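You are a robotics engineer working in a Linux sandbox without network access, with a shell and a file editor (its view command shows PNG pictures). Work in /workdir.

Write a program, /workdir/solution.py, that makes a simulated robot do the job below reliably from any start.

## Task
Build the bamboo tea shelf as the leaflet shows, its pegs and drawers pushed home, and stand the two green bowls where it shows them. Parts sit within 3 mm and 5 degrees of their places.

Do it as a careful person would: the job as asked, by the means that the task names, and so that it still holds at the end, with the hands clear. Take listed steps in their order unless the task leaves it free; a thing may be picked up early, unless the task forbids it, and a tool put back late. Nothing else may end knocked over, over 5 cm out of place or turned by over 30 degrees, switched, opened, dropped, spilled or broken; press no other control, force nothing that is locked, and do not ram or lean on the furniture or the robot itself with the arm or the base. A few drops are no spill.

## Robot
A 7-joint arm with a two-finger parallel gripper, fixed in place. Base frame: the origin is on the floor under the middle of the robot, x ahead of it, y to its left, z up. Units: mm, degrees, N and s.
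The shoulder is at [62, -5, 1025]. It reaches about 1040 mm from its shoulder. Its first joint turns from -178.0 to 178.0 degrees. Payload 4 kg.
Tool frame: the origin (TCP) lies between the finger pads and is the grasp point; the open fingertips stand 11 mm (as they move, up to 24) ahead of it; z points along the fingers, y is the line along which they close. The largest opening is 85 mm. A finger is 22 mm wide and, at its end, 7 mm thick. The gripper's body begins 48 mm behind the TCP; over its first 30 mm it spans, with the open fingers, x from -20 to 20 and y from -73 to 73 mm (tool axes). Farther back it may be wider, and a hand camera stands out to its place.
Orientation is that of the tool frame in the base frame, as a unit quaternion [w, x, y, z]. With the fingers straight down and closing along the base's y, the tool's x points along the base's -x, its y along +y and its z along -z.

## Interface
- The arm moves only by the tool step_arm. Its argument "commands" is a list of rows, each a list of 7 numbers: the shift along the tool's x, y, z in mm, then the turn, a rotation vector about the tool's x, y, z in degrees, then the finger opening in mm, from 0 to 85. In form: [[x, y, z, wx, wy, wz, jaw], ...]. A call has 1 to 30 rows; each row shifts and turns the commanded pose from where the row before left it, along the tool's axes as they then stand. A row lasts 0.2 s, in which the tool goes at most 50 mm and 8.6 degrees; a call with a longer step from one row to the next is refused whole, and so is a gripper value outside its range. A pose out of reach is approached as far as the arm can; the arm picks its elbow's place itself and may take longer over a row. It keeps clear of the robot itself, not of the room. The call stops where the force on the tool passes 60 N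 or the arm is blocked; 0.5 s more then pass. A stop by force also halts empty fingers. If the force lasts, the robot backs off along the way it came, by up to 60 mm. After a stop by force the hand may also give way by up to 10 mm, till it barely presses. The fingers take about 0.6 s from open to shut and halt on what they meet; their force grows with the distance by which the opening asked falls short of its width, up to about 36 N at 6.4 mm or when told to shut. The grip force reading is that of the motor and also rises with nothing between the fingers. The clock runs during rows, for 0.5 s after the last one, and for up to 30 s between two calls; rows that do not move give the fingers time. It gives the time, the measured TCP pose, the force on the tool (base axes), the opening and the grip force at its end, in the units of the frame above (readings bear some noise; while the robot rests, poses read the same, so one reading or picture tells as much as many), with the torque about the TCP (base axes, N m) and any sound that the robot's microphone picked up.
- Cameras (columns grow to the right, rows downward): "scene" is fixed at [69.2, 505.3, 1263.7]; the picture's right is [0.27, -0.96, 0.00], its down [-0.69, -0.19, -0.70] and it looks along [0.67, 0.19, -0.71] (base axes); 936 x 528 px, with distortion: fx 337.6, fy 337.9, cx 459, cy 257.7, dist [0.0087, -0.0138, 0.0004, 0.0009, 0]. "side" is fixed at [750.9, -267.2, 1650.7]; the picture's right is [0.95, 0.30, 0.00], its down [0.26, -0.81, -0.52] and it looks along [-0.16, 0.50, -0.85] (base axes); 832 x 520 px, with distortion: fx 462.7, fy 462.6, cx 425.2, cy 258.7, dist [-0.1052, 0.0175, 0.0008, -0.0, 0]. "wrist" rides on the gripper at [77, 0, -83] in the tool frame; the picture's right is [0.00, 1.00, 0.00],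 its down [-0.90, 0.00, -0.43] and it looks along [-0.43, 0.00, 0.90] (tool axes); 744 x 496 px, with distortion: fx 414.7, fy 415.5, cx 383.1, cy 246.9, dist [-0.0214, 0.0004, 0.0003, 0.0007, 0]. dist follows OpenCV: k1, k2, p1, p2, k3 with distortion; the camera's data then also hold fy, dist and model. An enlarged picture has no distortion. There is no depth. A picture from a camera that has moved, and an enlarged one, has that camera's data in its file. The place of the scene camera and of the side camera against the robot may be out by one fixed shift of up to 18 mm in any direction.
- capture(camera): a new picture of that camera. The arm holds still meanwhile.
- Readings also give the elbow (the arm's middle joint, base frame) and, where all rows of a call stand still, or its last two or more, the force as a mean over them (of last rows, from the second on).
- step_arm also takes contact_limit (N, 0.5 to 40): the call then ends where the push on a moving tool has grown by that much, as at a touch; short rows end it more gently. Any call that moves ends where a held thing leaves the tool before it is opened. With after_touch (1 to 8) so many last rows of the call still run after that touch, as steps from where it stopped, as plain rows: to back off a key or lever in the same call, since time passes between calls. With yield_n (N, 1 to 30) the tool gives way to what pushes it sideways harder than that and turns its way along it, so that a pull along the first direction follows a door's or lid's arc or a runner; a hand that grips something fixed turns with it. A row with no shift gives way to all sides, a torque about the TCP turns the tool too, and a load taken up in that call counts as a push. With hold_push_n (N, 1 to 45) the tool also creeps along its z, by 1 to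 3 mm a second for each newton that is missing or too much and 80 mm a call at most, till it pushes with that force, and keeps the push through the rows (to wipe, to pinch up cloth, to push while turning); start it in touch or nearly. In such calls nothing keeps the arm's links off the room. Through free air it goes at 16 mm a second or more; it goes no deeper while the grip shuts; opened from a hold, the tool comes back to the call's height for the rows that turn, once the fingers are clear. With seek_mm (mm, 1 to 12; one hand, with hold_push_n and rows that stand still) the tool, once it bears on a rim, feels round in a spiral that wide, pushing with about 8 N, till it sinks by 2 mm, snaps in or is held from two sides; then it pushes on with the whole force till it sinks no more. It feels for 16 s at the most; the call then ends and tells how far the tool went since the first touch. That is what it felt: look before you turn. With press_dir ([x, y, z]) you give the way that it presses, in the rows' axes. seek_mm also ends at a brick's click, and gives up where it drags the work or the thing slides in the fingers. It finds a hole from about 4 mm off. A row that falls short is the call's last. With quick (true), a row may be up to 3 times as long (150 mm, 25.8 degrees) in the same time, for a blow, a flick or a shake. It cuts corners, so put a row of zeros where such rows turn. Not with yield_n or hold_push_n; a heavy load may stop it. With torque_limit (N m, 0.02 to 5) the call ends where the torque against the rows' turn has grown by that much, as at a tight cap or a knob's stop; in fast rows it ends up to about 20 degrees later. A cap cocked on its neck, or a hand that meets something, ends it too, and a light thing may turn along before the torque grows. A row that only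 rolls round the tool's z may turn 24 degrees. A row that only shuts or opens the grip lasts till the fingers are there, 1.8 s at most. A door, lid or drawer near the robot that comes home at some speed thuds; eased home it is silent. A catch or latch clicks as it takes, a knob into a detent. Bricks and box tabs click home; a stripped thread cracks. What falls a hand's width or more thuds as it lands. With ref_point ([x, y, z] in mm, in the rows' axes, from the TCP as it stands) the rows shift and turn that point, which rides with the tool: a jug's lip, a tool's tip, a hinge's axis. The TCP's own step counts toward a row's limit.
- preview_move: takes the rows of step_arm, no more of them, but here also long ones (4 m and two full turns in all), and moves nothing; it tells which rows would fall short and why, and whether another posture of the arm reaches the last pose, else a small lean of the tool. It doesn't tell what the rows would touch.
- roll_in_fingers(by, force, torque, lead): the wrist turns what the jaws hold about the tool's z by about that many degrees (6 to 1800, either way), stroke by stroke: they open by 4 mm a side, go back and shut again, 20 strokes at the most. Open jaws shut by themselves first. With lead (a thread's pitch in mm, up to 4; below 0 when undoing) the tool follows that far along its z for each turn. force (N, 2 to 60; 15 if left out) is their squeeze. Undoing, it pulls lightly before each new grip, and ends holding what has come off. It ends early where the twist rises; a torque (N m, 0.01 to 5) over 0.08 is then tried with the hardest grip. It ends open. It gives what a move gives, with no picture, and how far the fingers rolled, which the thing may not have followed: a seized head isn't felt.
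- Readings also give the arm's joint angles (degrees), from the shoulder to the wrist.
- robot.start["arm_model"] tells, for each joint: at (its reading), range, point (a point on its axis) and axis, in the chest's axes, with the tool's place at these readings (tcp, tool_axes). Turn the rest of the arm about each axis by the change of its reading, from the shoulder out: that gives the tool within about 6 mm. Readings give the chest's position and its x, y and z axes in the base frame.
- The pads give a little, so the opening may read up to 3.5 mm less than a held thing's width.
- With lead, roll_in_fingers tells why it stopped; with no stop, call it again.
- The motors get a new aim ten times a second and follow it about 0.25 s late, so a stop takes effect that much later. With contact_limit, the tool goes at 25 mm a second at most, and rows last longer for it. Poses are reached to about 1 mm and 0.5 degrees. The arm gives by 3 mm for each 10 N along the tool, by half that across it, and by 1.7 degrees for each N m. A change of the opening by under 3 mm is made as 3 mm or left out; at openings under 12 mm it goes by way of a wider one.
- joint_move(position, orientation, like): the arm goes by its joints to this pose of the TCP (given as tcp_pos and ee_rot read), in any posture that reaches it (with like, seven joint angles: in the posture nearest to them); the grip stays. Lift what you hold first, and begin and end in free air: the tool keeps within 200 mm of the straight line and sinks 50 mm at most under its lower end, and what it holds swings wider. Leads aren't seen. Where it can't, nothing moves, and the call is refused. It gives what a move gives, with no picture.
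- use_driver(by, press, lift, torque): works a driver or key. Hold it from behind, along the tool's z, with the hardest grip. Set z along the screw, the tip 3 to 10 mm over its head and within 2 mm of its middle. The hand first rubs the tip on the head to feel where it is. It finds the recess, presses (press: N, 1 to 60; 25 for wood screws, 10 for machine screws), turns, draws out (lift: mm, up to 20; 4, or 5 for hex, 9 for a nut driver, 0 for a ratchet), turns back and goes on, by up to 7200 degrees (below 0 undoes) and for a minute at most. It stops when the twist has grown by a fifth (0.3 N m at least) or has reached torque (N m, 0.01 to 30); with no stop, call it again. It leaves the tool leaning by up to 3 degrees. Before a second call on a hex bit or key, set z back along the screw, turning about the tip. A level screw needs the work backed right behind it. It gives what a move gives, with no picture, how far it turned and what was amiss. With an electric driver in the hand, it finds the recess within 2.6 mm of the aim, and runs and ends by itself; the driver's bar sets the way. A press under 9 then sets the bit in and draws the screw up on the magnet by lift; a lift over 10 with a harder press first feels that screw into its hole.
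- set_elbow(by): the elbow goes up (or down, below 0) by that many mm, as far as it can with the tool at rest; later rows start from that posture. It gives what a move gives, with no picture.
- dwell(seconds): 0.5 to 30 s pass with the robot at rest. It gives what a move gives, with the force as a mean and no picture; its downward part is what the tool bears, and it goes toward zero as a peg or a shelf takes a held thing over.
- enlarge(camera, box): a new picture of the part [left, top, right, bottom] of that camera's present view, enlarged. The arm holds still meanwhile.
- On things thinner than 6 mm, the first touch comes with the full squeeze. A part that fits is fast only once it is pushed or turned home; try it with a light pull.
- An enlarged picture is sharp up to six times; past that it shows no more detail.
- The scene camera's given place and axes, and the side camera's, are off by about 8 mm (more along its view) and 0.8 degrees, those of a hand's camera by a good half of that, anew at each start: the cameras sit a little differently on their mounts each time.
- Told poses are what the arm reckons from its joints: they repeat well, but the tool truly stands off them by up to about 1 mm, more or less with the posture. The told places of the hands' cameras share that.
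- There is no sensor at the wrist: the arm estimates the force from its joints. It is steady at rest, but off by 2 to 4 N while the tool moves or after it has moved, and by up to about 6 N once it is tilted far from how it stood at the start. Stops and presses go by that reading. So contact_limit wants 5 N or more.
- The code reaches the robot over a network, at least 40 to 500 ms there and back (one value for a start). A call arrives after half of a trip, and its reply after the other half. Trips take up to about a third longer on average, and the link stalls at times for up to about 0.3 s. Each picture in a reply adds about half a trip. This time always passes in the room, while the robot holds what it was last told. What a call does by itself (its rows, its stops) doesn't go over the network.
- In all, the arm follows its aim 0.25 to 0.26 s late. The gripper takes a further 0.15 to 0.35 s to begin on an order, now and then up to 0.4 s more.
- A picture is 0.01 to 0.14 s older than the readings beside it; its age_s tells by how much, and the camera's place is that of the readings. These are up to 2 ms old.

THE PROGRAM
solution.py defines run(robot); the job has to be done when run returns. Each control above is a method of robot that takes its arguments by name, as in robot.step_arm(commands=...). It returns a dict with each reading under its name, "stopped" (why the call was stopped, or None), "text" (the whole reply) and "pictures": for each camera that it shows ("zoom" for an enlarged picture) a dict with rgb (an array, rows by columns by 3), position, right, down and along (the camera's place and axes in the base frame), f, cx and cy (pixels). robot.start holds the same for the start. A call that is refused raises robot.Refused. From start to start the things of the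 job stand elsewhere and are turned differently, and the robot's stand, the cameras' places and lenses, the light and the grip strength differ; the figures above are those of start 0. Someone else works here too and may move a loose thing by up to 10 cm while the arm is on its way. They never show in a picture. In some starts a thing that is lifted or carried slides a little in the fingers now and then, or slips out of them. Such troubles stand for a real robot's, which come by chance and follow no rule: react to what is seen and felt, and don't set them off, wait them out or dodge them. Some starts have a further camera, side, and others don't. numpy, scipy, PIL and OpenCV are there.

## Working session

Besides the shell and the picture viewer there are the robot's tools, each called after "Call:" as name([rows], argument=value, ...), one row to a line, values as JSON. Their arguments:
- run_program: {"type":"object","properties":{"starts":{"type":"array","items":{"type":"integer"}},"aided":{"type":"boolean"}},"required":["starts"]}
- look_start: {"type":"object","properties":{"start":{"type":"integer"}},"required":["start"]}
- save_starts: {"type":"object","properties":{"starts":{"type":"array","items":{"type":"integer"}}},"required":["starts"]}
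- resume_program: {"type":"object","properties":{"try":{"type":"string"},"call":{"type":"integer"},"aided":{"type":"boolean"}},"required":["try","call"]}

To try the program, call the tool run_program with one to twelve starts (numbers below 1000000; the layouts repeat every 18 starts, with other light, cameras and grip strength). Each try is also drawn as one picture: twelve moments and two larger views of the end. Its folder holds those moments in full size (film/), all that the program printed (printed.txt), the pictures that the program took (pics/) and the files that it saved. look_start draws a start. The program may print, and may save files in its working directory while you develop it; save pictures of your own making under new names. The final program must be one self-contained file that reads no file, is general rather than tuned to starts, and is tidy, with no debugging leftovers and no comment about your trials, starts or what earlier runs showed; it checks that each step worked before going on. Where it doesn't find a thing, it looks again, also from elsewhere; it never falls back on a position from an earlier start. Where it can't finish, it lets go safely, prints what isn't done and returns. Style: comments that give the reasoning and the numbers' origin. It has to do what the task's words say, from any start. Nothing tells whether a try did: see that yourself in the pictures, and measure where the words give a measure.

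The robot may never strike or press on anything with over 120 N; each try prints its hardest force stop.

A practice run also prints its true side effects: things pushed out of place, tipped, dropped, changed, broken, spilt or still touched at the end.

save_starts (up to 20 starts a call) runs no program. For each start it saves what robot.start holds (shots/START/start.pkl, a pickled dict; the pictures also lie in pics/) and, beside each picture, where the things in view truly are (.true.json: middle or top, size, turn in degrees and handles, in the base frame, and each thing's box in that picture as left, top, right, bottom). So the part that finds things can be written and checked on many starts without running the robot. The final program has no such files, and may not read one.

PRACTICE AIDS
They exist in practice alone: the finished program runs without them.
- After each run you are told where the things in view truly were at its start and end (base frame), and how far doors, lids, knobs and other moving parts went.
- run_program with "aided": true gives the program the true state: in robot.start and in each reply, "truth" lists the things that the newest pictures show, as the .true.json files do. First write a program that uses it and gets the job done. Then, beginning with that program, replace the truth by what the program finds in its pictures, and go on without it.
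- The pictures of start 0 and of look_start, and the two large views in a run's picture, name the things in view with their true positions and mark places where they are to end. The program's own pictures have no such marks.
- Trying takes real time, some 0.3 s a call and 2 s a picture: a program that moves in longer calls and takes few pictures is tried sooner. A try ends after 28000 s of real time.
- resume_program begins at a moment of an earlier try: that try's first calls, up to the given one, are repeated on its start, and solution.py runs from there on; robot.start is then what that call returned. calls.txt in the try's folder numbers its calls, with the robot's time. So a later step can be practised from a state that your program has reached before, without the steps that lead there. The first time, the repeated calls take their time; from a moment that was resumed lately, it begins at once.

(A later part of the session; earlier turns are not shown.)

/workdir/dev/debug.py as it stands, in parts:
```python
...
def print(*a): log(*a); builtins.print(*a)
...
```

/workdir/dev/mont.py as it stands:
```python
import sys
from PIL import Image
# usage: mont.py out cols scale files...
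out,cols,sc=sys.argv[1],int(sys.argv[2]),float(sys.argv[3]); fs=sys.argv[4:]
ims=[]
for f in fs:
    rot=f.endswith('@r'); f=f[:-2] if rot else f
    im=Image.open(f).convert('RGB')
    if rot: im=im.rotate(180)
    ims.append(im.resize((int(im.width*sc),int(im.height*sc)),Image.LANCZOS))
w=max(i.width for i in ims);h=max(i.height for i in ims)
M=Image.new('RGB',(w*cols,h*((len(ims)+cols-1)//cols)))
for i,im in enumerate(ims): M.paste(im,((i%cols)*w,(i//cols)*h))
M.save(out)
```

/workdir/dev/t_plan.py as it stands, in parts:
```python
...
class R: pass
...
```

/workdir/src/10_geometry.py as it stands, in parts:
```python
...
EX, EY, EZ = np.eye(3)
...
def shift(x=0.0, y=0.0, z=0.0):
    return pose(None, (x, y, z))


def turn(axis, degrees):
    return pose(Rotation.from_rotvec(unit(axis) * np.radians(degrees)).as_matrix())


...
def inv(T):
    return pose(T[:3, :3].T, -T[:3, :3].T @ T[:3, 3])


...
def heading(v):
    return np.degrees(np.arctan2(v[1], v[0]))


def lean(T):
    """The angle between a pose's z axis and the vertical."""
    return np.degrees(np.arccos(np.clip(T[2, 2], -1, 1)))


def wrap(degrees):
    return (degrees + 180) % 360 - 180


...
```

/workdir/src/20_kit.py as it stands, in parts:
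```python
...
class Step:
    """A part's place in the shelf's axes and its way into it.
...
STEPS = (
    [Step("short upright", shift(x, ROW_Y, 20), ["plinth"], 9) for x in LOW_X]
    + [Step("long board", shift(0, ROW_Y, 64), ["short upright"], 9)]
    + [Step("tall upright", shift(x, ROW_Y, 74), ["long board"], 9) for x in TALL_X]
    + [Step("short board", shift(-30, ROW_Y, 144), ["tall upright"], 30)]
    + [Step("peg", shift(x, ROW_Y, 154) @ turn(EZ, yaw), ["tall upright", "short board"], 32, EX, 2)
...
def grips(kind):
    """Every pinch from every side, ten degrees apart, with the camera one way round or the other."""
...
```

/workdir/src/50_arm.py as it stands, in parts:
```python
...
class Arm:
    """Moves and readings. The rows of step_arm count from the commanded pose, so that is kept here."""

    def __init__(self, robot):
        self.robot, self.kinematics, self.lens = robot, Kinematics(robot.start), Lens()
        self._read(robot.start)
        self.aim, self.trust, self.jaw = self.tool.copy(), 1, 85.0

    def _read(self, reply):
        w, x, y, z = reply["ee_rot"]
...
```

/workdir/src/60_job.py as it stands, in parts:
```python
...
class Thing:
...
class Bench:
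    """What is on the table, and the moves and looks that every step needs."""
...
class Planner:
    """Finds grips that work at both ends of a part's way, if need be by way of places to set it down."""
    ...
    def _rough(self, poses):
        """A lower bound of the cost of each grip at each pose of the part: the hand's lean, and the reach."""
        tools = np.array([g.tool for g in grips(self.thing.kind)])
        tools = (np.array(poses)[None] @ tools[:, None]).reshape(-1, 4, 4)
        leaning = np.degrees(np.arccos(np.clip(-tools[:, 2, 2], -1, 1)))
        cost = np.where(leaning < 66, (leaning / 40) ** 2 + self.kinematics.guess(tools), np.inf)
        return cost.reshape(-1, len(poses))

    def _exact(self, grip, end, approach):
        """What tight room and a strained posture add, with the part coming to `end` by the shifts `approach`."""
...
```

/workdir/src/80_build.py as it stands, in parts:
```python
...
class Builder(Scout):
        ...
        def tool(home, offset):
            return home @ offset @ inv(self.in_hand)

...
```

```bash
cd /workdir; awk '/STEP 0/,/STEP 3/' runs/013_start0/log.txt | cut -c1-150 | grep -v "refit" | head -60; echo ...; awk '/STEP 7/,0' runs/013_start0/log.txt | cut -c1-150 | head -75
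```

```text
STEP 0 short upright 51
  grip [-0.  0. 39.] 56 -0.2998439725506943
   fit031 fit_held  at [376.5 375.5 873.6] moved [-0.5  0.   1.  -0.1  1.   0.1] share 1.00 n 103 pic 65
   fit032 fit_shelf  at [502.5 372.7 730.2] moved [ 0.5  0.2 -0.1  0.  -0.1  0.1] share 0.93 n 278 pic 65
   fit033 fit_held  at [401.3 430.9 801.6] moved [ 0.6 -0.  -0.9  0.1 -0.2  0.1] share 0.99 n 102 pic 69
   fit034 fit_shelf  at [502.7 372.7 730.2] moved [ 0.2  0.  -0.  -0.  -0.  -0. ] share 0.95 n 419 pic 69
   fit035 home  at [502.7 372.7 730.2] moved [ 0.  0. -0. -0. -0. -0.] share 0.95 n 419 pic 69
   [71] STOP touch
   fit036 fit_held  at [402.7 430.  778. ] moved [-0.2 -0.   0.2  0.   0.1  0.3] share 0.99 n 83 pic 74
   fit037 fit_shelf  at [502.9 372.3 730.6] moved [ 0.4 -0.2  0.4 -0.  -0.  -0.1] share 0.96 n 157 pic 74
   fit038 home  at [502.9 372.3 730.6] moved [-0. -0.  0. -0. -0. -0.] share 0.96 n 157 pic 74
   way_left [-0.1 -0.1 -0.3 -0.1 -0.  -0.3] F [-2.6  2.4  2.2]
STEP 1 short upright 77
  grip [-0.  0. 39.] 56 -0.2999773046252687
   fit046 fit_held  at [483.3 326.9 875.2] moved [-0.7  0.1  0.9  0.2  1.3  0. ] share 1.00 n 103 pic 91
   fit047 fit_shelf  at [502.2 372.4 730.1] moved [-0.7 -0.2 -0.5  0.   0.   0.1] share 0.94 n 190 pic 91
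   fit048 fit_held  at [505.7 382.3 799.4] moved [ 0.6 -0.   2.3 -0.  -0.5 -0.1] share 0.99 n 106 pic 95
   fit049 fit_shelf  at [502.8 372.4 730. ] moved [ 0.5  0.2 -0.1 -0.  -0.1 -0. ] share 0.96 n 360 pic 95
   fit050 home  at [502.8 372.4 730. ] moved [ 0.  -0.  -0.  -0.  -0.1 -0. ] share 0.96 n 360 pic 95
   [97] STOP touch
   fit051 fit_held  at [507.9 381.8 804. ] moved [-0.2  0.   0.2  0.   0.2 -0. ] share 0.97 n 106 pic 99
   fit052 fit_shelf  at [502.9 372.5 729.8] moved [ 0.1  0.1 -0.1 -0.  -0.1  0. ] share 0.94 n 371 pic 99
   fit053 home  at [502.9 372.5 729.8] moved [ 0.  -0.  -0.  -0.  -0.1 -0. ] share 0.94 n 371 pic 99
   [101] STOP touch
   fit054 fit_held  at [506.9 382.  803.6] moved [ 0.1  0.  -0.1 -0.  -0.1 -0. ] share 0.97 n 106 pic 103
   fit055 fit_shelf  at [502.7 372.5 729.8] moved [-0.1 -0.1 -0.  -0.  -0.  -0. ] share 0.94 n 364 pic 103
   fit056 home  at [502.7 372.5 729.8] moved [-0. -0.  0. -0. -0. -0.] share 0.94 n 369 pic 103
   [105] STOP touch
   fit057 fit_held  at [506.8 382.1 781.6] moved [-0.1 -0.   0.2  0.   0.3  0.2] share 1.00 n 85 pic 108
   fit058 fit_shelf  at [502.8 372.4 730.2] moved [ 0.1 -0.   0.4  0.   0.  -0. ] share 0.99 n 176 pic 108
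   fit059 home  at [502.8 372.4 730.3] moved [-0. -0.  0.  0.  0. -0.] share 0.99 n 176 pic 108
   way_left [-0.5  0.5 -0.2 -0.2 -0.1 -0. ] F [-1.3 -1.1  2. ]
STEP 2 short upright 111
  grip [-0.  0. 39.] 56 -0.2999631208647527
   fit066 fit_held  at [587.4 278.7 873.8] moved [-1.1  0.1  1.5  0.2  1.1  0.1] share 0.99 n 103 pic 125
   fit067 fit_shelf  at [502.2 372.6 729.9] moved [-0.6 -0.  -0.4  0.   0.   0.1] share 0.89 n 189 pic 125
   fit068 fit_held  at [609.9 334.5 801.2] moved [ 0.2 -0.  -0.2 -0.1 -0.1  0. ] share 1.00 n 103 pic 129
   fit069 fit_shelf  at [502.4 372.6 730. ] moved [ 0.1  0.   0.1  0.  -0.  -0. ] share 0.97 n 249 pic 129
   fit070 home  at [502.4 372.6 730. ] moved [-0. -0.  0.  0. -0.  0.] share 0.97 n 249 pic 129
   [131] STOP touch
   fit071 fit_held  at [611.1 334.2 801.6] moved [-0.1 -0.   0.   0.   0.1 -0. ] share 1.00 n 103 pic 133
   fit072 fit_shelf  at [502.4 372.6 730. ] moved [ 0.  0.  0.  0. -0. -0.] share 0.97 n 249 pic 133
   fit073 home  at [502.4 372.6 730. ] moved [-0.  0. -0.  0. -0. -0.] share 0.97 n 249 pic 133
   [135] STOP touch
   fit074 fit_held  at [610.9 333.7 801.6] moved [ 0.1  0.  -0.1  0.  -0.1  0.1] share 0.99 n 103 pic 137
   fit075 fit_shelf  at [502.3 372.6 730. ] moved [-0. -0. -0.  0. -0.  0.] share 0.96 n 251 pic 137
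   fit076 home  at [502.3 372.6 730. ] moved [ 0.  0. -0.  0. -0. -0.] share 0.95 n 252 pic 137
   [139] STOP touch
   fit077 fit_held  at [611.2 333.9 801.6] moved [-0.2 -0.   0.1 -0.   0.2 -0.1] share 0.99 n 103 pic 141
   fit078 fit_shelf  at [502.6 372.7 729.7] moved [ 0.1  0.2 -0.3 -0.   0.  -0. ] share 0.94 n 257 pic 141
   fit079 home  at [502.6 372.7 729.7] moved [ 0.  0. -0. -0. -0. -0.] share 0.94 n 257 pic 141
   fit080 fit_held  at [610.9 333.8 778.5] moved [ 0.  -0.   0.   0.1  0.3  0. ] share 0.99 n 84 pic 146
   fit081 fit_shelf  at [503.3 372.1 730.1] moved [ 0.9 -0.3  0.4  0.  -0.   0. ] share 1.00 n 98 pic 146
   fit082 home  at [503.3 372.1 730.1] moved [ 0. -0.  0.  0. -0.  0.] share 1.00 n 97 pic 146
   way_left [-0.6  0.5 -0.8 -0.2  0.2  0. ] F [-2.2 -1.   4.6]
STEP 3 long board 149
...
STEP 7 peg 253
   fit130 refit peg at [175.1 489.  737.6] moved [ 0.5 -0.4 -1.2 -1.1  0.2  0.5] share 0.87 n 315 pic 259
   fit131 refit peg at [175.1 488.8 737.6] moved [ 0.1  0.1 -0.1  0.2 -0.1 -0.1] share 0.89 n 314 pic 256
   fit132 refit peg at [237.8 480.8 738.3] moved [-0.3 -0.2  0.6  0.8 -0.2 -0.1] share 0.85 n 377 pic 256
  grip [-12.   0.  26.] 16 0.27158624746883436
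   fit133 fit_held  at [350.9 389.9 967.1] moved [-0.6  0.1  3.6  0.4  0.6 -0.1] share 1.00 n 93 pic 267
   fit134 fit_shelf  at [503.  373.4 730.2] moved [ 0.1 -0.4  0.  -0.2 -0.1  0.3] share 0.83 n 454 pic 267
   fit135 fit_held  at [375.1 444.  898.5] moved [ 0.3  0.5 -0.3  0.9 -0.2  0.4] share 0.99 n 85 pic 271
   fit136 fit_shelf  at [503.1 373.1 730.5] moved [ 0.2 -0.3  0.3 -0.2 -0.2 -0.1] share 0.86 n 666 pic 271
   fit137 home  at [502.3 374.1 730.5] moved [-1.1  0.6  0.  -0.  -0.  -0.1] share 0.90 n 161 pic 271
   fit138 fit_held  at [388.  437.8 896.6] moved [-1.9  0.   1.6 -0.4  3.5 -0.2] share 0.99 n 71 pic 274
   fit139 fit_shelf  at [502.8 373.1 730.4] moved [-0.3 -0.1 -0.1 -0.1 -0.1 -0.1] share 0.76 n 285 pic 274
   fit140 home  at [505.4 372.3 730.4] moved [ 2.8  0.4  0.  -0.   0.  -0.1] share 0.68 n 28 pic 274
   way_left [-27.6   0.4  -1.5   0.2   3.4   0.4] F [-1.6  1.5  1.4]
   fit141 fit_held  at [407.3 429.2 897.5] moved [-0.6  0.6  0.7 -0.6  0.7 -0.5] share 0.87 n 55 pic 276
   fit142 fit_shelf  at [502.8 372.6 730.6] moved [ 0.3 -0.4  0.3 -0.1 -0.1 -0.1] share 0.73 n 346 pic 276
   fit143 home  at [504.4 372.3 730.7] moved [ 1.5  0.4  0.1 -0.   0.  -0.1] share 0.51 n 92 pic 276
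   way_left [-3.8  1.4 -2.7  0.7  4.1  1.1] F [-2.9  1.  -1. ]
STEP 8 peg 279
   fit144 refit peg at [237.7 481.  738.9] moved [-0.2 -0.1  0.7 -0.7 -0.6 -0.1] share 0.82 n 375 pic 285
   fit145 refit peg at [237.7 481.  738.9] moved [-0.  0.  0.  0.  0. -0.] share 0.83 n 375 pic 282
  grip [-12.   0.  26.] 16 0.30057092602392355
   fit146 fit_held  at [557.4 292.2 969.1] moved [-1.   0.3  2.2  0.5  1.3  0.3] share 0.93 n 87 pic 293
   fit147 fit_shelf  at [502.7 373.8 730. ] moved [-0.6  1.1 -0.6 -0.   0.  -0.1] share 0.80 n 374 pic 293
   fit148 fit_held  at [586.2 346.7 899.4] moved [ 1.1  0.  -1.3  0.2  0.2  0.2] share 0.96 n 85 pic 297
   fit149 fit_shelf  at [502.9 373.3 730.3] moved [ 0.4 -0.5  0.3 -0.1  0.   0.1] share 0.83 n 593 pic 297
   fit150 home  at [503.  373.7 730.2] moved [-0.1  0.4 -0.2 -0.  -0.   0.1] share 0.82 n 179 pic 297
   fit151 fit_held  at [570.3 353.9 892.2] moved [-2.9  0.   5.  -0.1  1.6 -0.3] share 0.99 n 76 pic 300
   fit152 fit_shelf  at [502.7 372.7 730.2] moved [ 0.1 -0.5 -0.1 -0.1  0.   0.2] share 0.84 n 221 pic 300
   fit153 home  at [503.  373.4 730.1] moved [-0.   0.7 -0.1 -0.   0.   0.2] share 0.71 n 49 pic 300
   way_left [-22.4  -0.   -3.5  -0.1   1.7   0. ] F [ 0.8  0.2 -0.8]
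   fit154 fit_held  at [553.3 362.3 899.6] moved [ 1.3 -0.  -1.9 -0.  -1.8 -0. ] share 0.95 n 40 pic 302
   fit155 fit_shelf  at [502.9 373.3 730.2] moved [-0.1  0.6  0.  -0.2 -0.  -0.2] share 0.90 n 288 pic 302
   fit156 home  at [502.9 373.8 730. ] moved [-0.2  0.4 -0.2 -0.  -0.   0. ] share 0.88 n 102 pic 302
   way_left [-0.3 -0.4 -0.5 -0.1 -0.1  0.4] F [ 0.  -0.7  0.7]
STEP 9 drawer 305
   fit157 refit drawer at [727.6 -12.3 735.5] moved [-0.4  1.3 -1.2  0.4  0.5  0.2] share 0.75 n 820 pic 311
   fit158 refit drawer at [727.6 -12.3 735.5] moved [-0.  0. -0.  0.  0.  0.] share 0.75 n 820 pic 308
  grip [  0. -42.  38.] 14 0.5217359256617385
   fit159 fit_held  at [385.9 257.7 850.1] moved [ 0.3  0.4 -0.5  0.6 -2.   0.3] share 0.78 n 65 pic 319
   fit160 fit_shelf  at [500.3 371.4 730.9] moved [-1.5 -2.8  0.7 -0.  -0.   0.6] share 0.98 n 168 pic 319
   fit161 fit_held  at [409.7 309.8 774.3] moved [-0.1 -0.   0.1 -0.1  0.2  0.1] share 0.78 n 59 pic 323
   fit162 fit_shelf  at [499.9 371.3 731.3] moved [-0.3 -0.2  0.4 -0.  -0.  -0.1] share 0.97 n 168 pic 323
   fit163 home  at [500.2 371.4 731.2] moved [ 0.2  0.2 -0.1  0.  -0.   0.1] share 0.98 n 92 pic 323
   fit164 fit_held  at [414.5 320.4 773.9] moved [ 0.   0.1 -0.1 -0.  -0.6 -0.5] share 0.85 n 58 pic 326
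   fit165 fit_shelf  at [502.1 372.5 731.2] moved [ 1.5  2.  -0.  -0.  -0.  -1.3] share 0.86 n 73 pic 326
   fit166 home  at [502.1 372.5 731.2] moved [0. 0. 0. 0. 0. 0.] share 0.00 n 0 pic 326
   way_left [ -0.6 -53.3   1.1   0.4   0.1   1.7] F [-0.6 -3.6  1.3]
   fit167 fit_held  at [409.4 310.1 773.9] moved [-0.4 -0.1  0.3  0.7 -0.5 -0.6] share 0.83 n 59 pic 328
   fit168 fit_shelf  at [500.7 372.8 731.4] moved [-1.4 -0.3  0.2 -0.  -0.   0.4] share 0.88 n 66 pic 328
   fit169 home  at [500.7 372.7 731.4] moved [ 0.  -0.1 -0.  -0.   0.  -0. ] share 0.78 n 9 pic 328
   fit170 fit_held  at [413.6 322.3 775.7] moved [ 0.4  0.  -0.1 -1.1  0.5 -0.1] share 0.81 n 64 pic 331
   fit171 fit_shelf  at [502.4 374.1 731.4] moved [ 1.   1.9 -0.  -0.   0.  -1.2] share 0.78 n 73 pic 331
   fit172 home  at [502.4 374.1 731.4] moved [ 0.  0.  0. -0.  0.  0.] share 0.00 n 0 pic 331
   way_left [ -0.5 -54.3   2.   -0.4   1.    1.5] F [-0.8 -3.6 -1.3]
   fit173 fit_held  at [409.1 313.  774.5] moved [-0.3  0.2  0.2  0.1  0.7  0.1] share 0.87 n 60 pic 333
   fit174 fit_shelf  at [500.7 374.1 731.6] moved [-1.5 -0.7  0.2 -0.  -0.   0.5] share 0.89 n 72 pic 333
   fit175 home  at [500.7 374.7 731.7] moved [-0.3  0.5  0.  -0.  -0.   0.1] share 0.92 n 13 pic 333
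   fit176 fit_held  at [413.3 323.8 773.9] moved [ 0.4 -0.2 -0.4 -0.6 -0.7 -0.8] share 0.83 n 64 pic 336
   fit177 fit_shelf  at [500.5 375.4 731.8] moved [-0.7  1.   0.1 -0.   0.  -0.9] share 0.82 n 82 pic 336
   fit178 home  at [500.5 375.4 731.8] moved [ 0.  -0.   0.  -0.  -0.   0.1] share 0.75 n 8 pic 336
   way_left [  1.1 -53.4   0.7   0.7   0.6   1.7] F [-2.2 -4.1  0.2]
   fit179 fit_held  at [408.5 315.2 773.7] moved [-0.3 -0.   0.3 -0.1  0.6 -0.1] share 0.84 n 61 pic 338
   fit180 fit_shelf  at [500.3 374.8 732.2] moved [ 0.1 -0.5  0.4 -0.  -0.   0.4] share 0.86 n 72 pic 338
   fit181 home  at [500.3 375.5 732.2] moved [-0.3  0.6  0.  -0.  -0.   0.2] share 0.88 n 16 pic 338
   [340] STOP touch
   fit182 fit_held  at [412.1 325.6 775.2] moved [ 0.3 -0.1 -0.2 -0.3 -0.8 -0.2] share 0.81 n 63 pic 341
   fit183 fit_shelf  at [500.6 376.5 732.5] moved [-0.5  1.6  0.3 -0.  -0.  -0.8] share 0.78 n 88 pic 341
   fit184 home  at [500.5 377.2 732.5] moved [-0.5  0.5  0.  -0.  -0.   0.2] share 0.92 n 12 pic 341
   way_left [  1.  -54.2   1.2   0.5   0.4   1.1] F [ 0.1 -0.6 -1.5]
   fit185 fit_held  at [407.5 316.7 774.4] moved [-0.2 -0.2  0.2 -0.2  0.6 -0.1] share 0.85 n 63 pic 343
   fit186 fit_shelf  at [499.2 375.8 732.8] moved [-1.  -1.3  0.3 -0.  -0.   0.5] share 0.87 n 75 pic 343
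   fit187 home  at [499.1 376.2 732.8] moved [-0.3  0.4  0.  -0.  -0.   0.1] share 0.94 n 16 pic 343
   [345] STOP touch
   fit188 fit_held  at [409.9 327.4 777.2] moved [-0.1 -0.6 -0.1 -0.8 -0.  -0.4] share 0.90 n 61 pic 346
```

View /workdir/runs/013_start0/film.png

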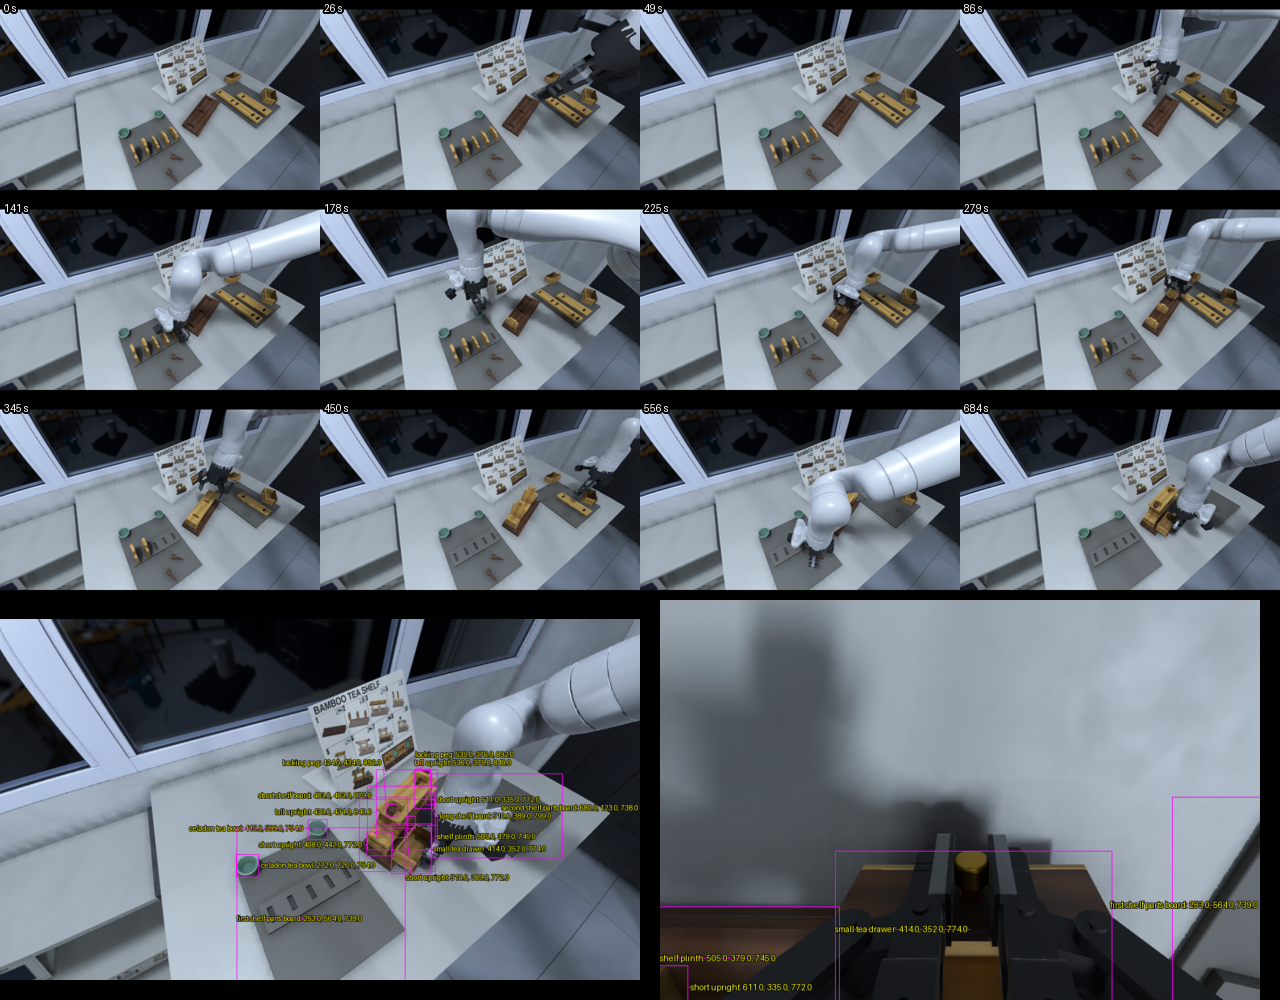

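```bash
cd /workdir; R=runs/013_start0; grep -E "^(68|70|71|72|73|94|96|97|100|101|104|105|106|107|128|130|131|134|135|138|139|142|143|144|145) " $R/moves.txt | sed -E 's/ q=.*F=/ F=/; s/ gf=.*\]//; s/step_arm //' | cut -c1-170; python3 dev/mont.py /tmp/a.png 3 0.8 $R/fits/{046,048,051,135,138,141}.jpg
```

```text
68 rows=7 {'contact_limit': 7} t=158.0 p=[401.6, 430.9, 811.5] F=[-1.5, -0.2, 1.3] M=[0.07, -0.26, 0.07] gap=55.9 
70 rows=4 {} t=160.6 p=[402.5, 430.8, 800.6] F=[-0.8, 0.5, 0.3] M=[-0.07, -0.07, 0.07] gap=55.9 
71 rows=8 {'contact_limit': 6} t=163.4 p=[402.3, 430.0, 788.9] F=[-1.1, 1.9, 1.9] M=[-0.1, 0.01, 0.08] gap=55.9 STOP
72 rows=4 {} t=165.2 p=[402.7, 430.8, 788.9] F=[-2.0, 0.2, 7.5] M=[-0.25, 0.05, 0.05] gap=55.9 
73 rows=3 {} t=166.9 p=[402.5, 430.3, 788.9] F=[-2.6, 2.4, 2.2] M=[-0.1, -0.12, 0.05] gap=55.9 
94 rows=8 {'contact_limit': 7} t=204.2 p=[505.9, 382.3, 812.4] F=[-0.7, 1.8, 1.9] M=[-0.3, -0.21, 0.12] gap=55.9 
96 rows=3 {} t=206.8 p=[507.7, 382.0, 805.0] F=[-0.9, 0.5, 0.4] M=[-0.12, -0.21, 0.09] gap=55.9 
97 rows=8 {'contact_limit': 6} t=208.7 p=[507.5, 382.2, 801.8] F=[-3.3, -0.1, 1.1] M=[-0.06, -0.46, 0.09] gap=55.9 STOP
100 rows=4 {} t=213.5 p=[507.8, 382.3, 805.5] F=[0.0, 1.5, 1.1] M=[-0.25, 0.0, 0.1] gap=55.9 
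101 rows=8 {'contact_limit': 6} t=215.5 p=[508.2, 381.8, 801.2] F=[-1.7, -0.4, -0.8] M=[0.05, -0.23, 0.08] gap=55.9 STOP
104 rows=4 {} t=220.2 p=[506.3, 382.4, 804.4] F=[-1.2, -0.2, 1.6] M=[-0.01, -0.21, 0.1] gap=55.9 
105 rows=8 {'contact_limit': 6} t=223.1 p=[506.8, 382.5, 792.5] F=[-1.5, -1.3, 2.1] M=[0.2, -0.26, -0.01] gap=55.9 STOP
106 rows=4 {} t=225.0 p=[506.9, 382.5, 792.5] F=[-2.3, -2.3, 7.0] M=[0.14, -0.18, -0.01] gap=55.9 
107 rows=3 {} t=226.5 p=[506.9, 382.5, 792.5] F=[-1.3, -1.1, 2.0] M=[0.18, -0.24, -0.02] gap=55.9 
128 rows=7 {'contact_limit': 7} t=265.0 p=[610.2, 334.7, 812.0] F=[-0.7, 0.7, 0.9] M=[-0.24, -0.1, 0.19] gap=55.9 
130 rows=4 {} t=267.6 p=[609.9, 334.8, 801.4] F=[-1.9, 0.2, 0.5] M=[-0.11, -0.32, 0.11] gap=55.9 
131 rows=8 {'contact_limit': 6} t=269.7 p=[610.3, 334.4, 798.5] F=[-1.8, 0.7, 1.1] M=[-0.16, -0.25, -0.02] gap=55.9 STOP
134 rows=4 {} t=274.3 p=[611.2, 333.9, 802.7] F=[-0.3, 0.8, 2.2] M=[-0.18, -0.04, 0.2] gap=55.9 
135 rows=8 {'contact_limit': 6} t=276.5 p=[611.8, 334.4, 799.2] F=[-1.2, -0.3, 0.3] M=[0.02, -0.08, 0.0] gap=55.9 STOP
138 rows=4 {} t=281.2 p=[610.2, 334.4, 802.1] F=[-1.7, 0.3, 1.4] M=[-0.04, -0.19, 0.19] gap=55.9 
139 rows=8 {'contact_limit': 6} t=283.1 p=[610.2, 334.4, 798.4] F=[-2.2, -0.3, 1.4] M=[0.01, -0.36, 0.0] gap=55.9 STOP
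142 rows=4 {} t=287.7 p=[610.1, 334.1, 802.3] F=[-1.2, 0.2, 1.6] M=[-0.05, -0.2, 0.01] gap=55.9 
143 rows=8 {'contact_limit': 6} t=290.3 p=[610.7, 334.2, 789.4] F=[-2.1, -0.9, 4.3] M=[0.05, -0.09, 0.05] gap=55.9 
144 rows=4 {} t=292.0 p=[610.8, 334.2, 789.4] F=[-3.4, -2.0, 8.9] M=[0.04, -0.01, 0.04] gap=55.9 
145 rows=3 {} t=293.7 p=[610.8, 334.2, 789.4] F=[-2.2, -1.0, 4.6] M=[0.06, -0.08, 0.03] gap=55.9 
```

View /tmp/a.png

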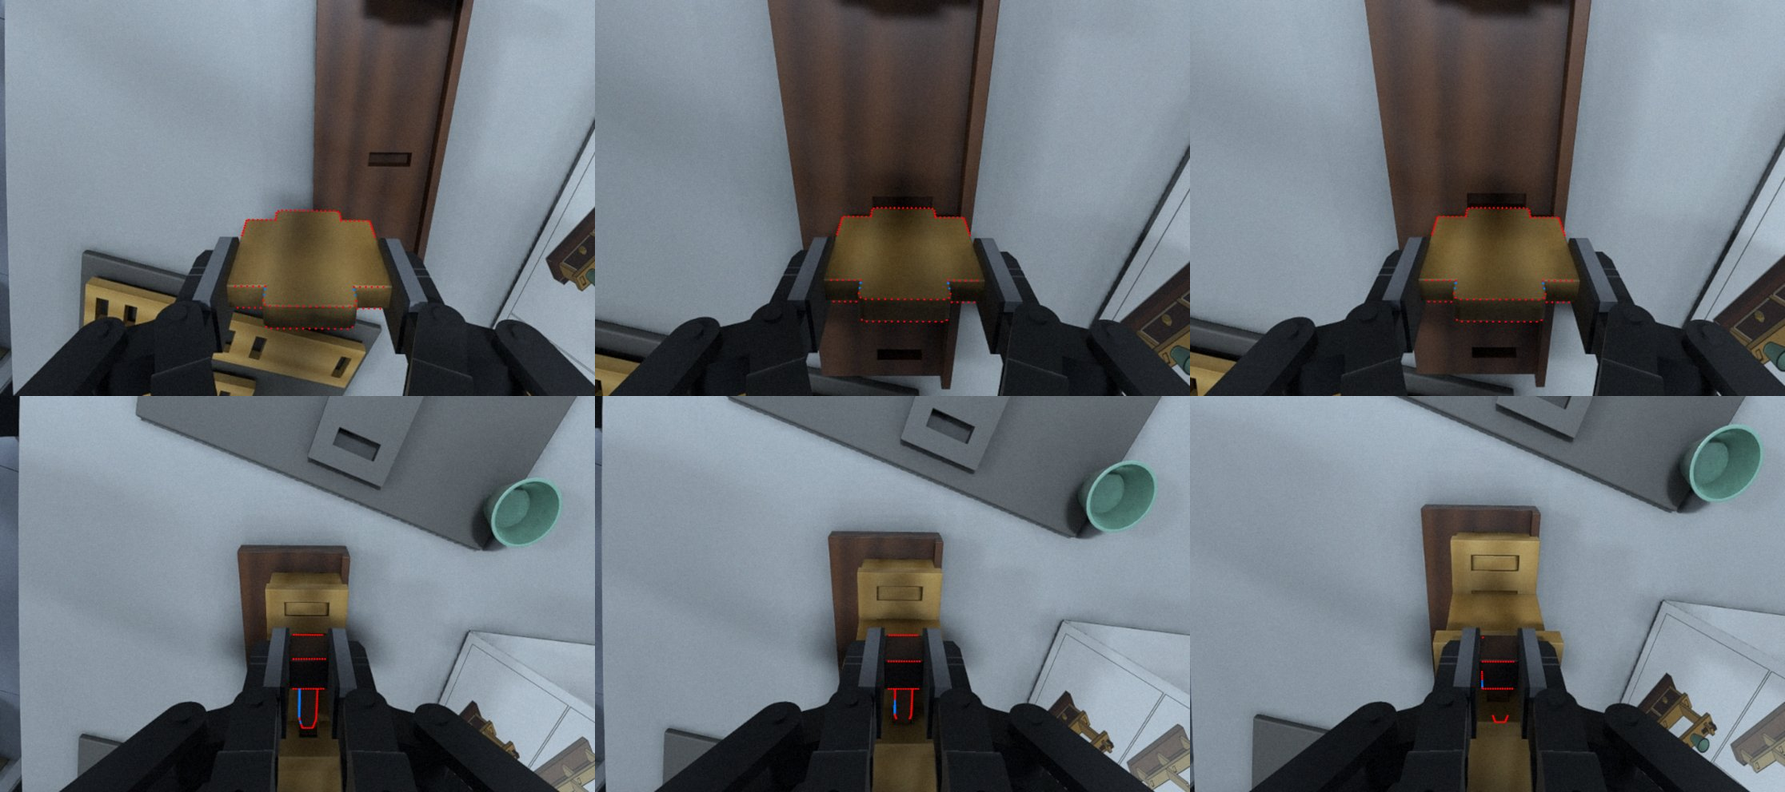

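```bash
cd /workdir; cat > /tmp/p.py <<'E'
__name__='x'
exec(open('/workdir/dev/t_plan.py').read())
import glob
for s in range(18):
    tr=[t for f in glob.glob(f'/workdir/shots/{s}/pics/*.true.json') for t in (lambda d:d if isinstance(d,list) else d.get('things',d))(json.load(open(f))) if t['name']=='shelf plinth']
    if not tr: print(s,'no plinth'); continue
    t=tr[0]; P=shift(*t['centre'])@turn(EZ,t['yaw'])@shift(z=-15)
    r=R(); r.start=pickle.load(open(f'/workdir/shots/{s}/start.pkl','rb')); B=Bench(r); B.table=730.
    B.things=[Thing('plinth',P)]+[Thing(st.kind,P@st.place) for st in STEPS[:9]]
    line=f"{s:2d} r{np.linalg.norm(P[:2,3]):.0f} rel{wrap(heading(P[:3,1])-heading(P[:3,3])):4.0f} "
    for st0 in STEPS[9:11]:
        st=Step('drawer',st0.place,[],56,EY,int(sys.argv[1])); G=P@st.place; pl=Planner(B,Thing('drawer',G)); rough=pl._rough([G])[:,0]; best={}
        ap=[G@a@inv(G) for a in st.approach]
        for i in np.argsort(rough):
            g=grips('drawer')[i]
            if rough[i]>4: break
            if g.opening-g.width<10 or g.width==56: continue
            key={14:'K',5:'F',3.5:'S'}[g.width]+('s' if g.width==5 else 'b' if g.tool[1,0]>0 else 'f')
            if best.get(key,(9,))[0]<rough[i]+0.2 or not g.fits: continue
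            c=rough[i]+pl._exact(g,G,ap)
            if c<best.get(key,(9,))[0]: best[key]=(c,180-lean(G@g.tool))
        line+=' | '+' '.join(f"{k}{best[k][0]:.1f}/{best[k][1]:02.0f}" if k in best else '   --   ' for k in ('Kf','Kb','Fs','Sf','Sb'))
        B.things.append(Thing('drawer',G))
    print(line,flush=True)
E
timeout 280 python3 /tmp/p.py 33 > /tmp/o1 & timeout 280 python3 /tmp/p.py 45 > /tmp/o2; wait; cat /tmp/o1; echo; cat /tmp/o2
```

```text
 0 r626 rel  28  | Kf0.3/10 Kb0.9/30    --       --       --    | Kf0.1/00 Kb0.7/30    --    Sf0.4/00 Sb0.3/00
 1 r522 rel   4  | Kf1.1/00 Kb1.6/30    --       --       --    | Kf0.7/10 Kb1.1/30    --    Sf0.8/00 Sb0.3/00
 2 r512 rel  14  | Kf0.7/10    --       --       --       --    | Kf0.2/10 Kb1.3/30    --    Sf0.5/00 Sb0.3/00
 3 r630 rel  14  | Kf1.0/00 Kb0.6/30    --       --       --    | Kf0.4/10 Kb0.8/30    --    Sf0.6/00 Sb0.3/00
 4 r478 rel  47  | Kf0.0/00 Kb1.8/30    --       --       --    | Kf0.0/00 Kb0.6/30    --    Sf0.3/00 Sb0.3/00
 5 r520 rel  29  | Kf0.1/10 Kb1.2/30    --       --       --    | Kf0.0/00 Kb0.7/30    --    Sf0.3/00 Sb0.3/00
 6 r675 rel  12  | Kf1.1/00 Kb0.6/30    --       --       --    | Kf0.6/00 Kb0.7/30    --    Sf0.8/00 Sb0.3/00
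 7 r565 rel  26  | Kf0.2/10 Kb1.3/30    --       --       --    | Kf0.0/00 Kb0.8/30    --    Sf0.4/00 Sb0.3/00
 8 r620 rel  14  | Kf1.0/00 Kb0.6/30    --       --       --    | Kf0.4/10 Kb0.8/30    --    Sf0.7/00 Sb0.3/00
 9 r525 rel   9  | Kf1.1/00 Kb1.7/30    --       --       --    | Kf0.4/10 Kb1.6/30    --    Sf0.6/00 Sb0.3/00
10 r552 rel  29  | Kf0.1/10 Kb1.3/30    --       --       --    | Kf0.0/00 Kb0.7/30    --    Sf0.3/00 Sb0.3/00
11 r524 rel  11  | Kf1.0/00 Kb1.8/30    --       --       --    | Kf0.3/10 Kb1.5/30    --    Sf0.6/00 Sb0.3/00
12 r511 rel  36  | Kf0.0/00 Kb1.8/30    --       --       --    | Kf0.0/00 Kb0.6/30    --    Sf0.3/00 Sb0.3/00
13 r513 rel  40  | Kf0.0/00 Kb1.4/30    --       --       --    | Kf0.0/00 Kb0.6/30    --    Sf0.3/00 Sb0.3/00
14 r549 rel  20  | Kf0.4/10 Kb1.9/30    --       --       --    | Kf0.1/00 Kb1.2/30    --    Sf0.4/00 Sb0.3/00
15 r579 rel  15  | Kf1.0/00 Kb1.3/30    --       --       --    | Kf0.4/10 Kb0.9/30    --    Sf0.6/00 Sb0.3/00
16 r470 rel   8  | Kf1.3/00    --       --       --       --    | Kf0.4/10    --       --    Sf0.6/00 Sb0.3/00
17 r613 rel  10  | Kf1.3/00 Kb0.6/30    --       --       --    | Kf0.6/00 Kb0.7/30    --    Sf0.8/00 Sb0.3/00

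 0 r626 rel  28  | Kf0.3/10 Kb0.5/20    --       --       --    | Kf0.1/00 Kb0.7/30 Fs0.0/00 Sf0.0/00 Sb0.0/00
 1 r522 rel   4  | Kf1.1/00 Kb1.0/20    --       --       --    | Kf0.7/10 Kb1.1/30 Fs0.0/00 Sf0.5/00 Sb0.0/00
 2 r512 rel  14  | Kf0.7/10 Kb0.9/20    --       --       --    | Kf0.2/10 Kb1.3/30 Fs0.0/00 Sf0.1/00 Sb0.0/00
 3 r630 rel  14  | Kf1.0/00 Kb0.5/20    --       --       --    | Kf0.4/10 Kb0.8/30 Fs0.0/00 Sf0.3/00 Sb0.0/00
 4 r478 rel  47  | Kf0.0/00 Kb0.6/20    --       --       --    | Kf0.0/00 Kb0.6/30 Fs0.0/00 Sf0.0/00 Sb0.0/00
 5 r520 rel  29  | Kf0.1/10 Kb0.8/20    --       --       --    | Kf0.0/00 Kb0.7/30 Fs0.0/00 Sf0.0/00 Sb0.0/00
 6 r675 rel  12  | Kf1.1/00 Kb0.5/20    --       --       --    | Kf0.6/00 Kb0.7/30 Fs0.0/00 Sf0.4/00 Sb0.0/00
 7 r565 rel  26  | Kf0.2/10 Kb0.6/20    --       --       --    | Kf0.0/00 Kb0.8/30 Fs0.0/00 Sf0.0/00 Sb0.0/00
 8 r620 rel  14  | Kf1.0/00 Kb0.5/20    --       --       --    | Kf0.4/10 Kb0.8/30 Fs0.0/00 Sf0.3/00 Sb0.0/00
 9 r525 rel   9  | Kf1.1/00 Kb0.9/20    --       --       --    | Kf0.4/10 Kb1.5/30 Fs0.0/00 Sf0.3/00 Sb0.0/00
10 r552 rel  29  | Kf0.1/10 Kb0.6/20    --       --       --    | Kf0.0/00 Kb0.7/30 Fs0.0/00 Sf0.0/00 Sb0.0/00
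11 r524 rel  11  | Kf1.0/00 Kb0.9/20    --       --       --    | Kf0.3/10 Kb1.4/30 Fs0.0/00 Sf0.2/00 Sb0.0/00
12 r511 rel  36  | Kf0.0/00 Kb0.6/20    --       --       --    | Kf0.0/00 Kb0.6/30 Fs0.0/00 Sf0.0/00 Sb0.0/00
13 r513 rel  40  | Kf0.0/00 Kb0.5/20    --       --       --    | Kf0.0/00 Kb0.6/30 Fs0.0/00 Sf0.0/00 Sb0.0/00
14 r549 rel  20  | Kf0.4/10 Kb0.7/20    --       --       --    | Kf0.1/00 Kb1.3/30 Fs0.0/00 Sf0.0/00 Sb0.0/00
15 r579 rel  15  | Kf1.0/00 Kb0.9/20    --       --       --    | Kf0.4/10 Kb0.9/30 Fs0.0/00 Sf0.3/00 Sb0.0/00
16 r470 rel   8  | Kf1.3/00 Kb1.5/20    --       --       --    | Kf0.4/10    --    Fs0.0/00 Sf0.3/00 Sb0.0/00
17 r613 rel  10  | Kf1.3/00 Kb0.5/20    --       --       --    | Kf0.6/00 Kb0.7/30 Fs0.0/00 Sf0.5/00 Sb0.0/00/workdir/src/60_job.py:141: RuntimeWarning: invalid value encountered in scalar subtract
  return max(0, strain.max() - self.kinematics.guess(tools[-1][None])[0]) + (4 - room) / 6
/workdir/src/60_job.py:141: RuntimeWarning: invalid value encountered in scalar subtract
  return max(0, strain.max() - self.kinematics.guess(tools[-1][None])[0]) + (4 - room) / 6
```

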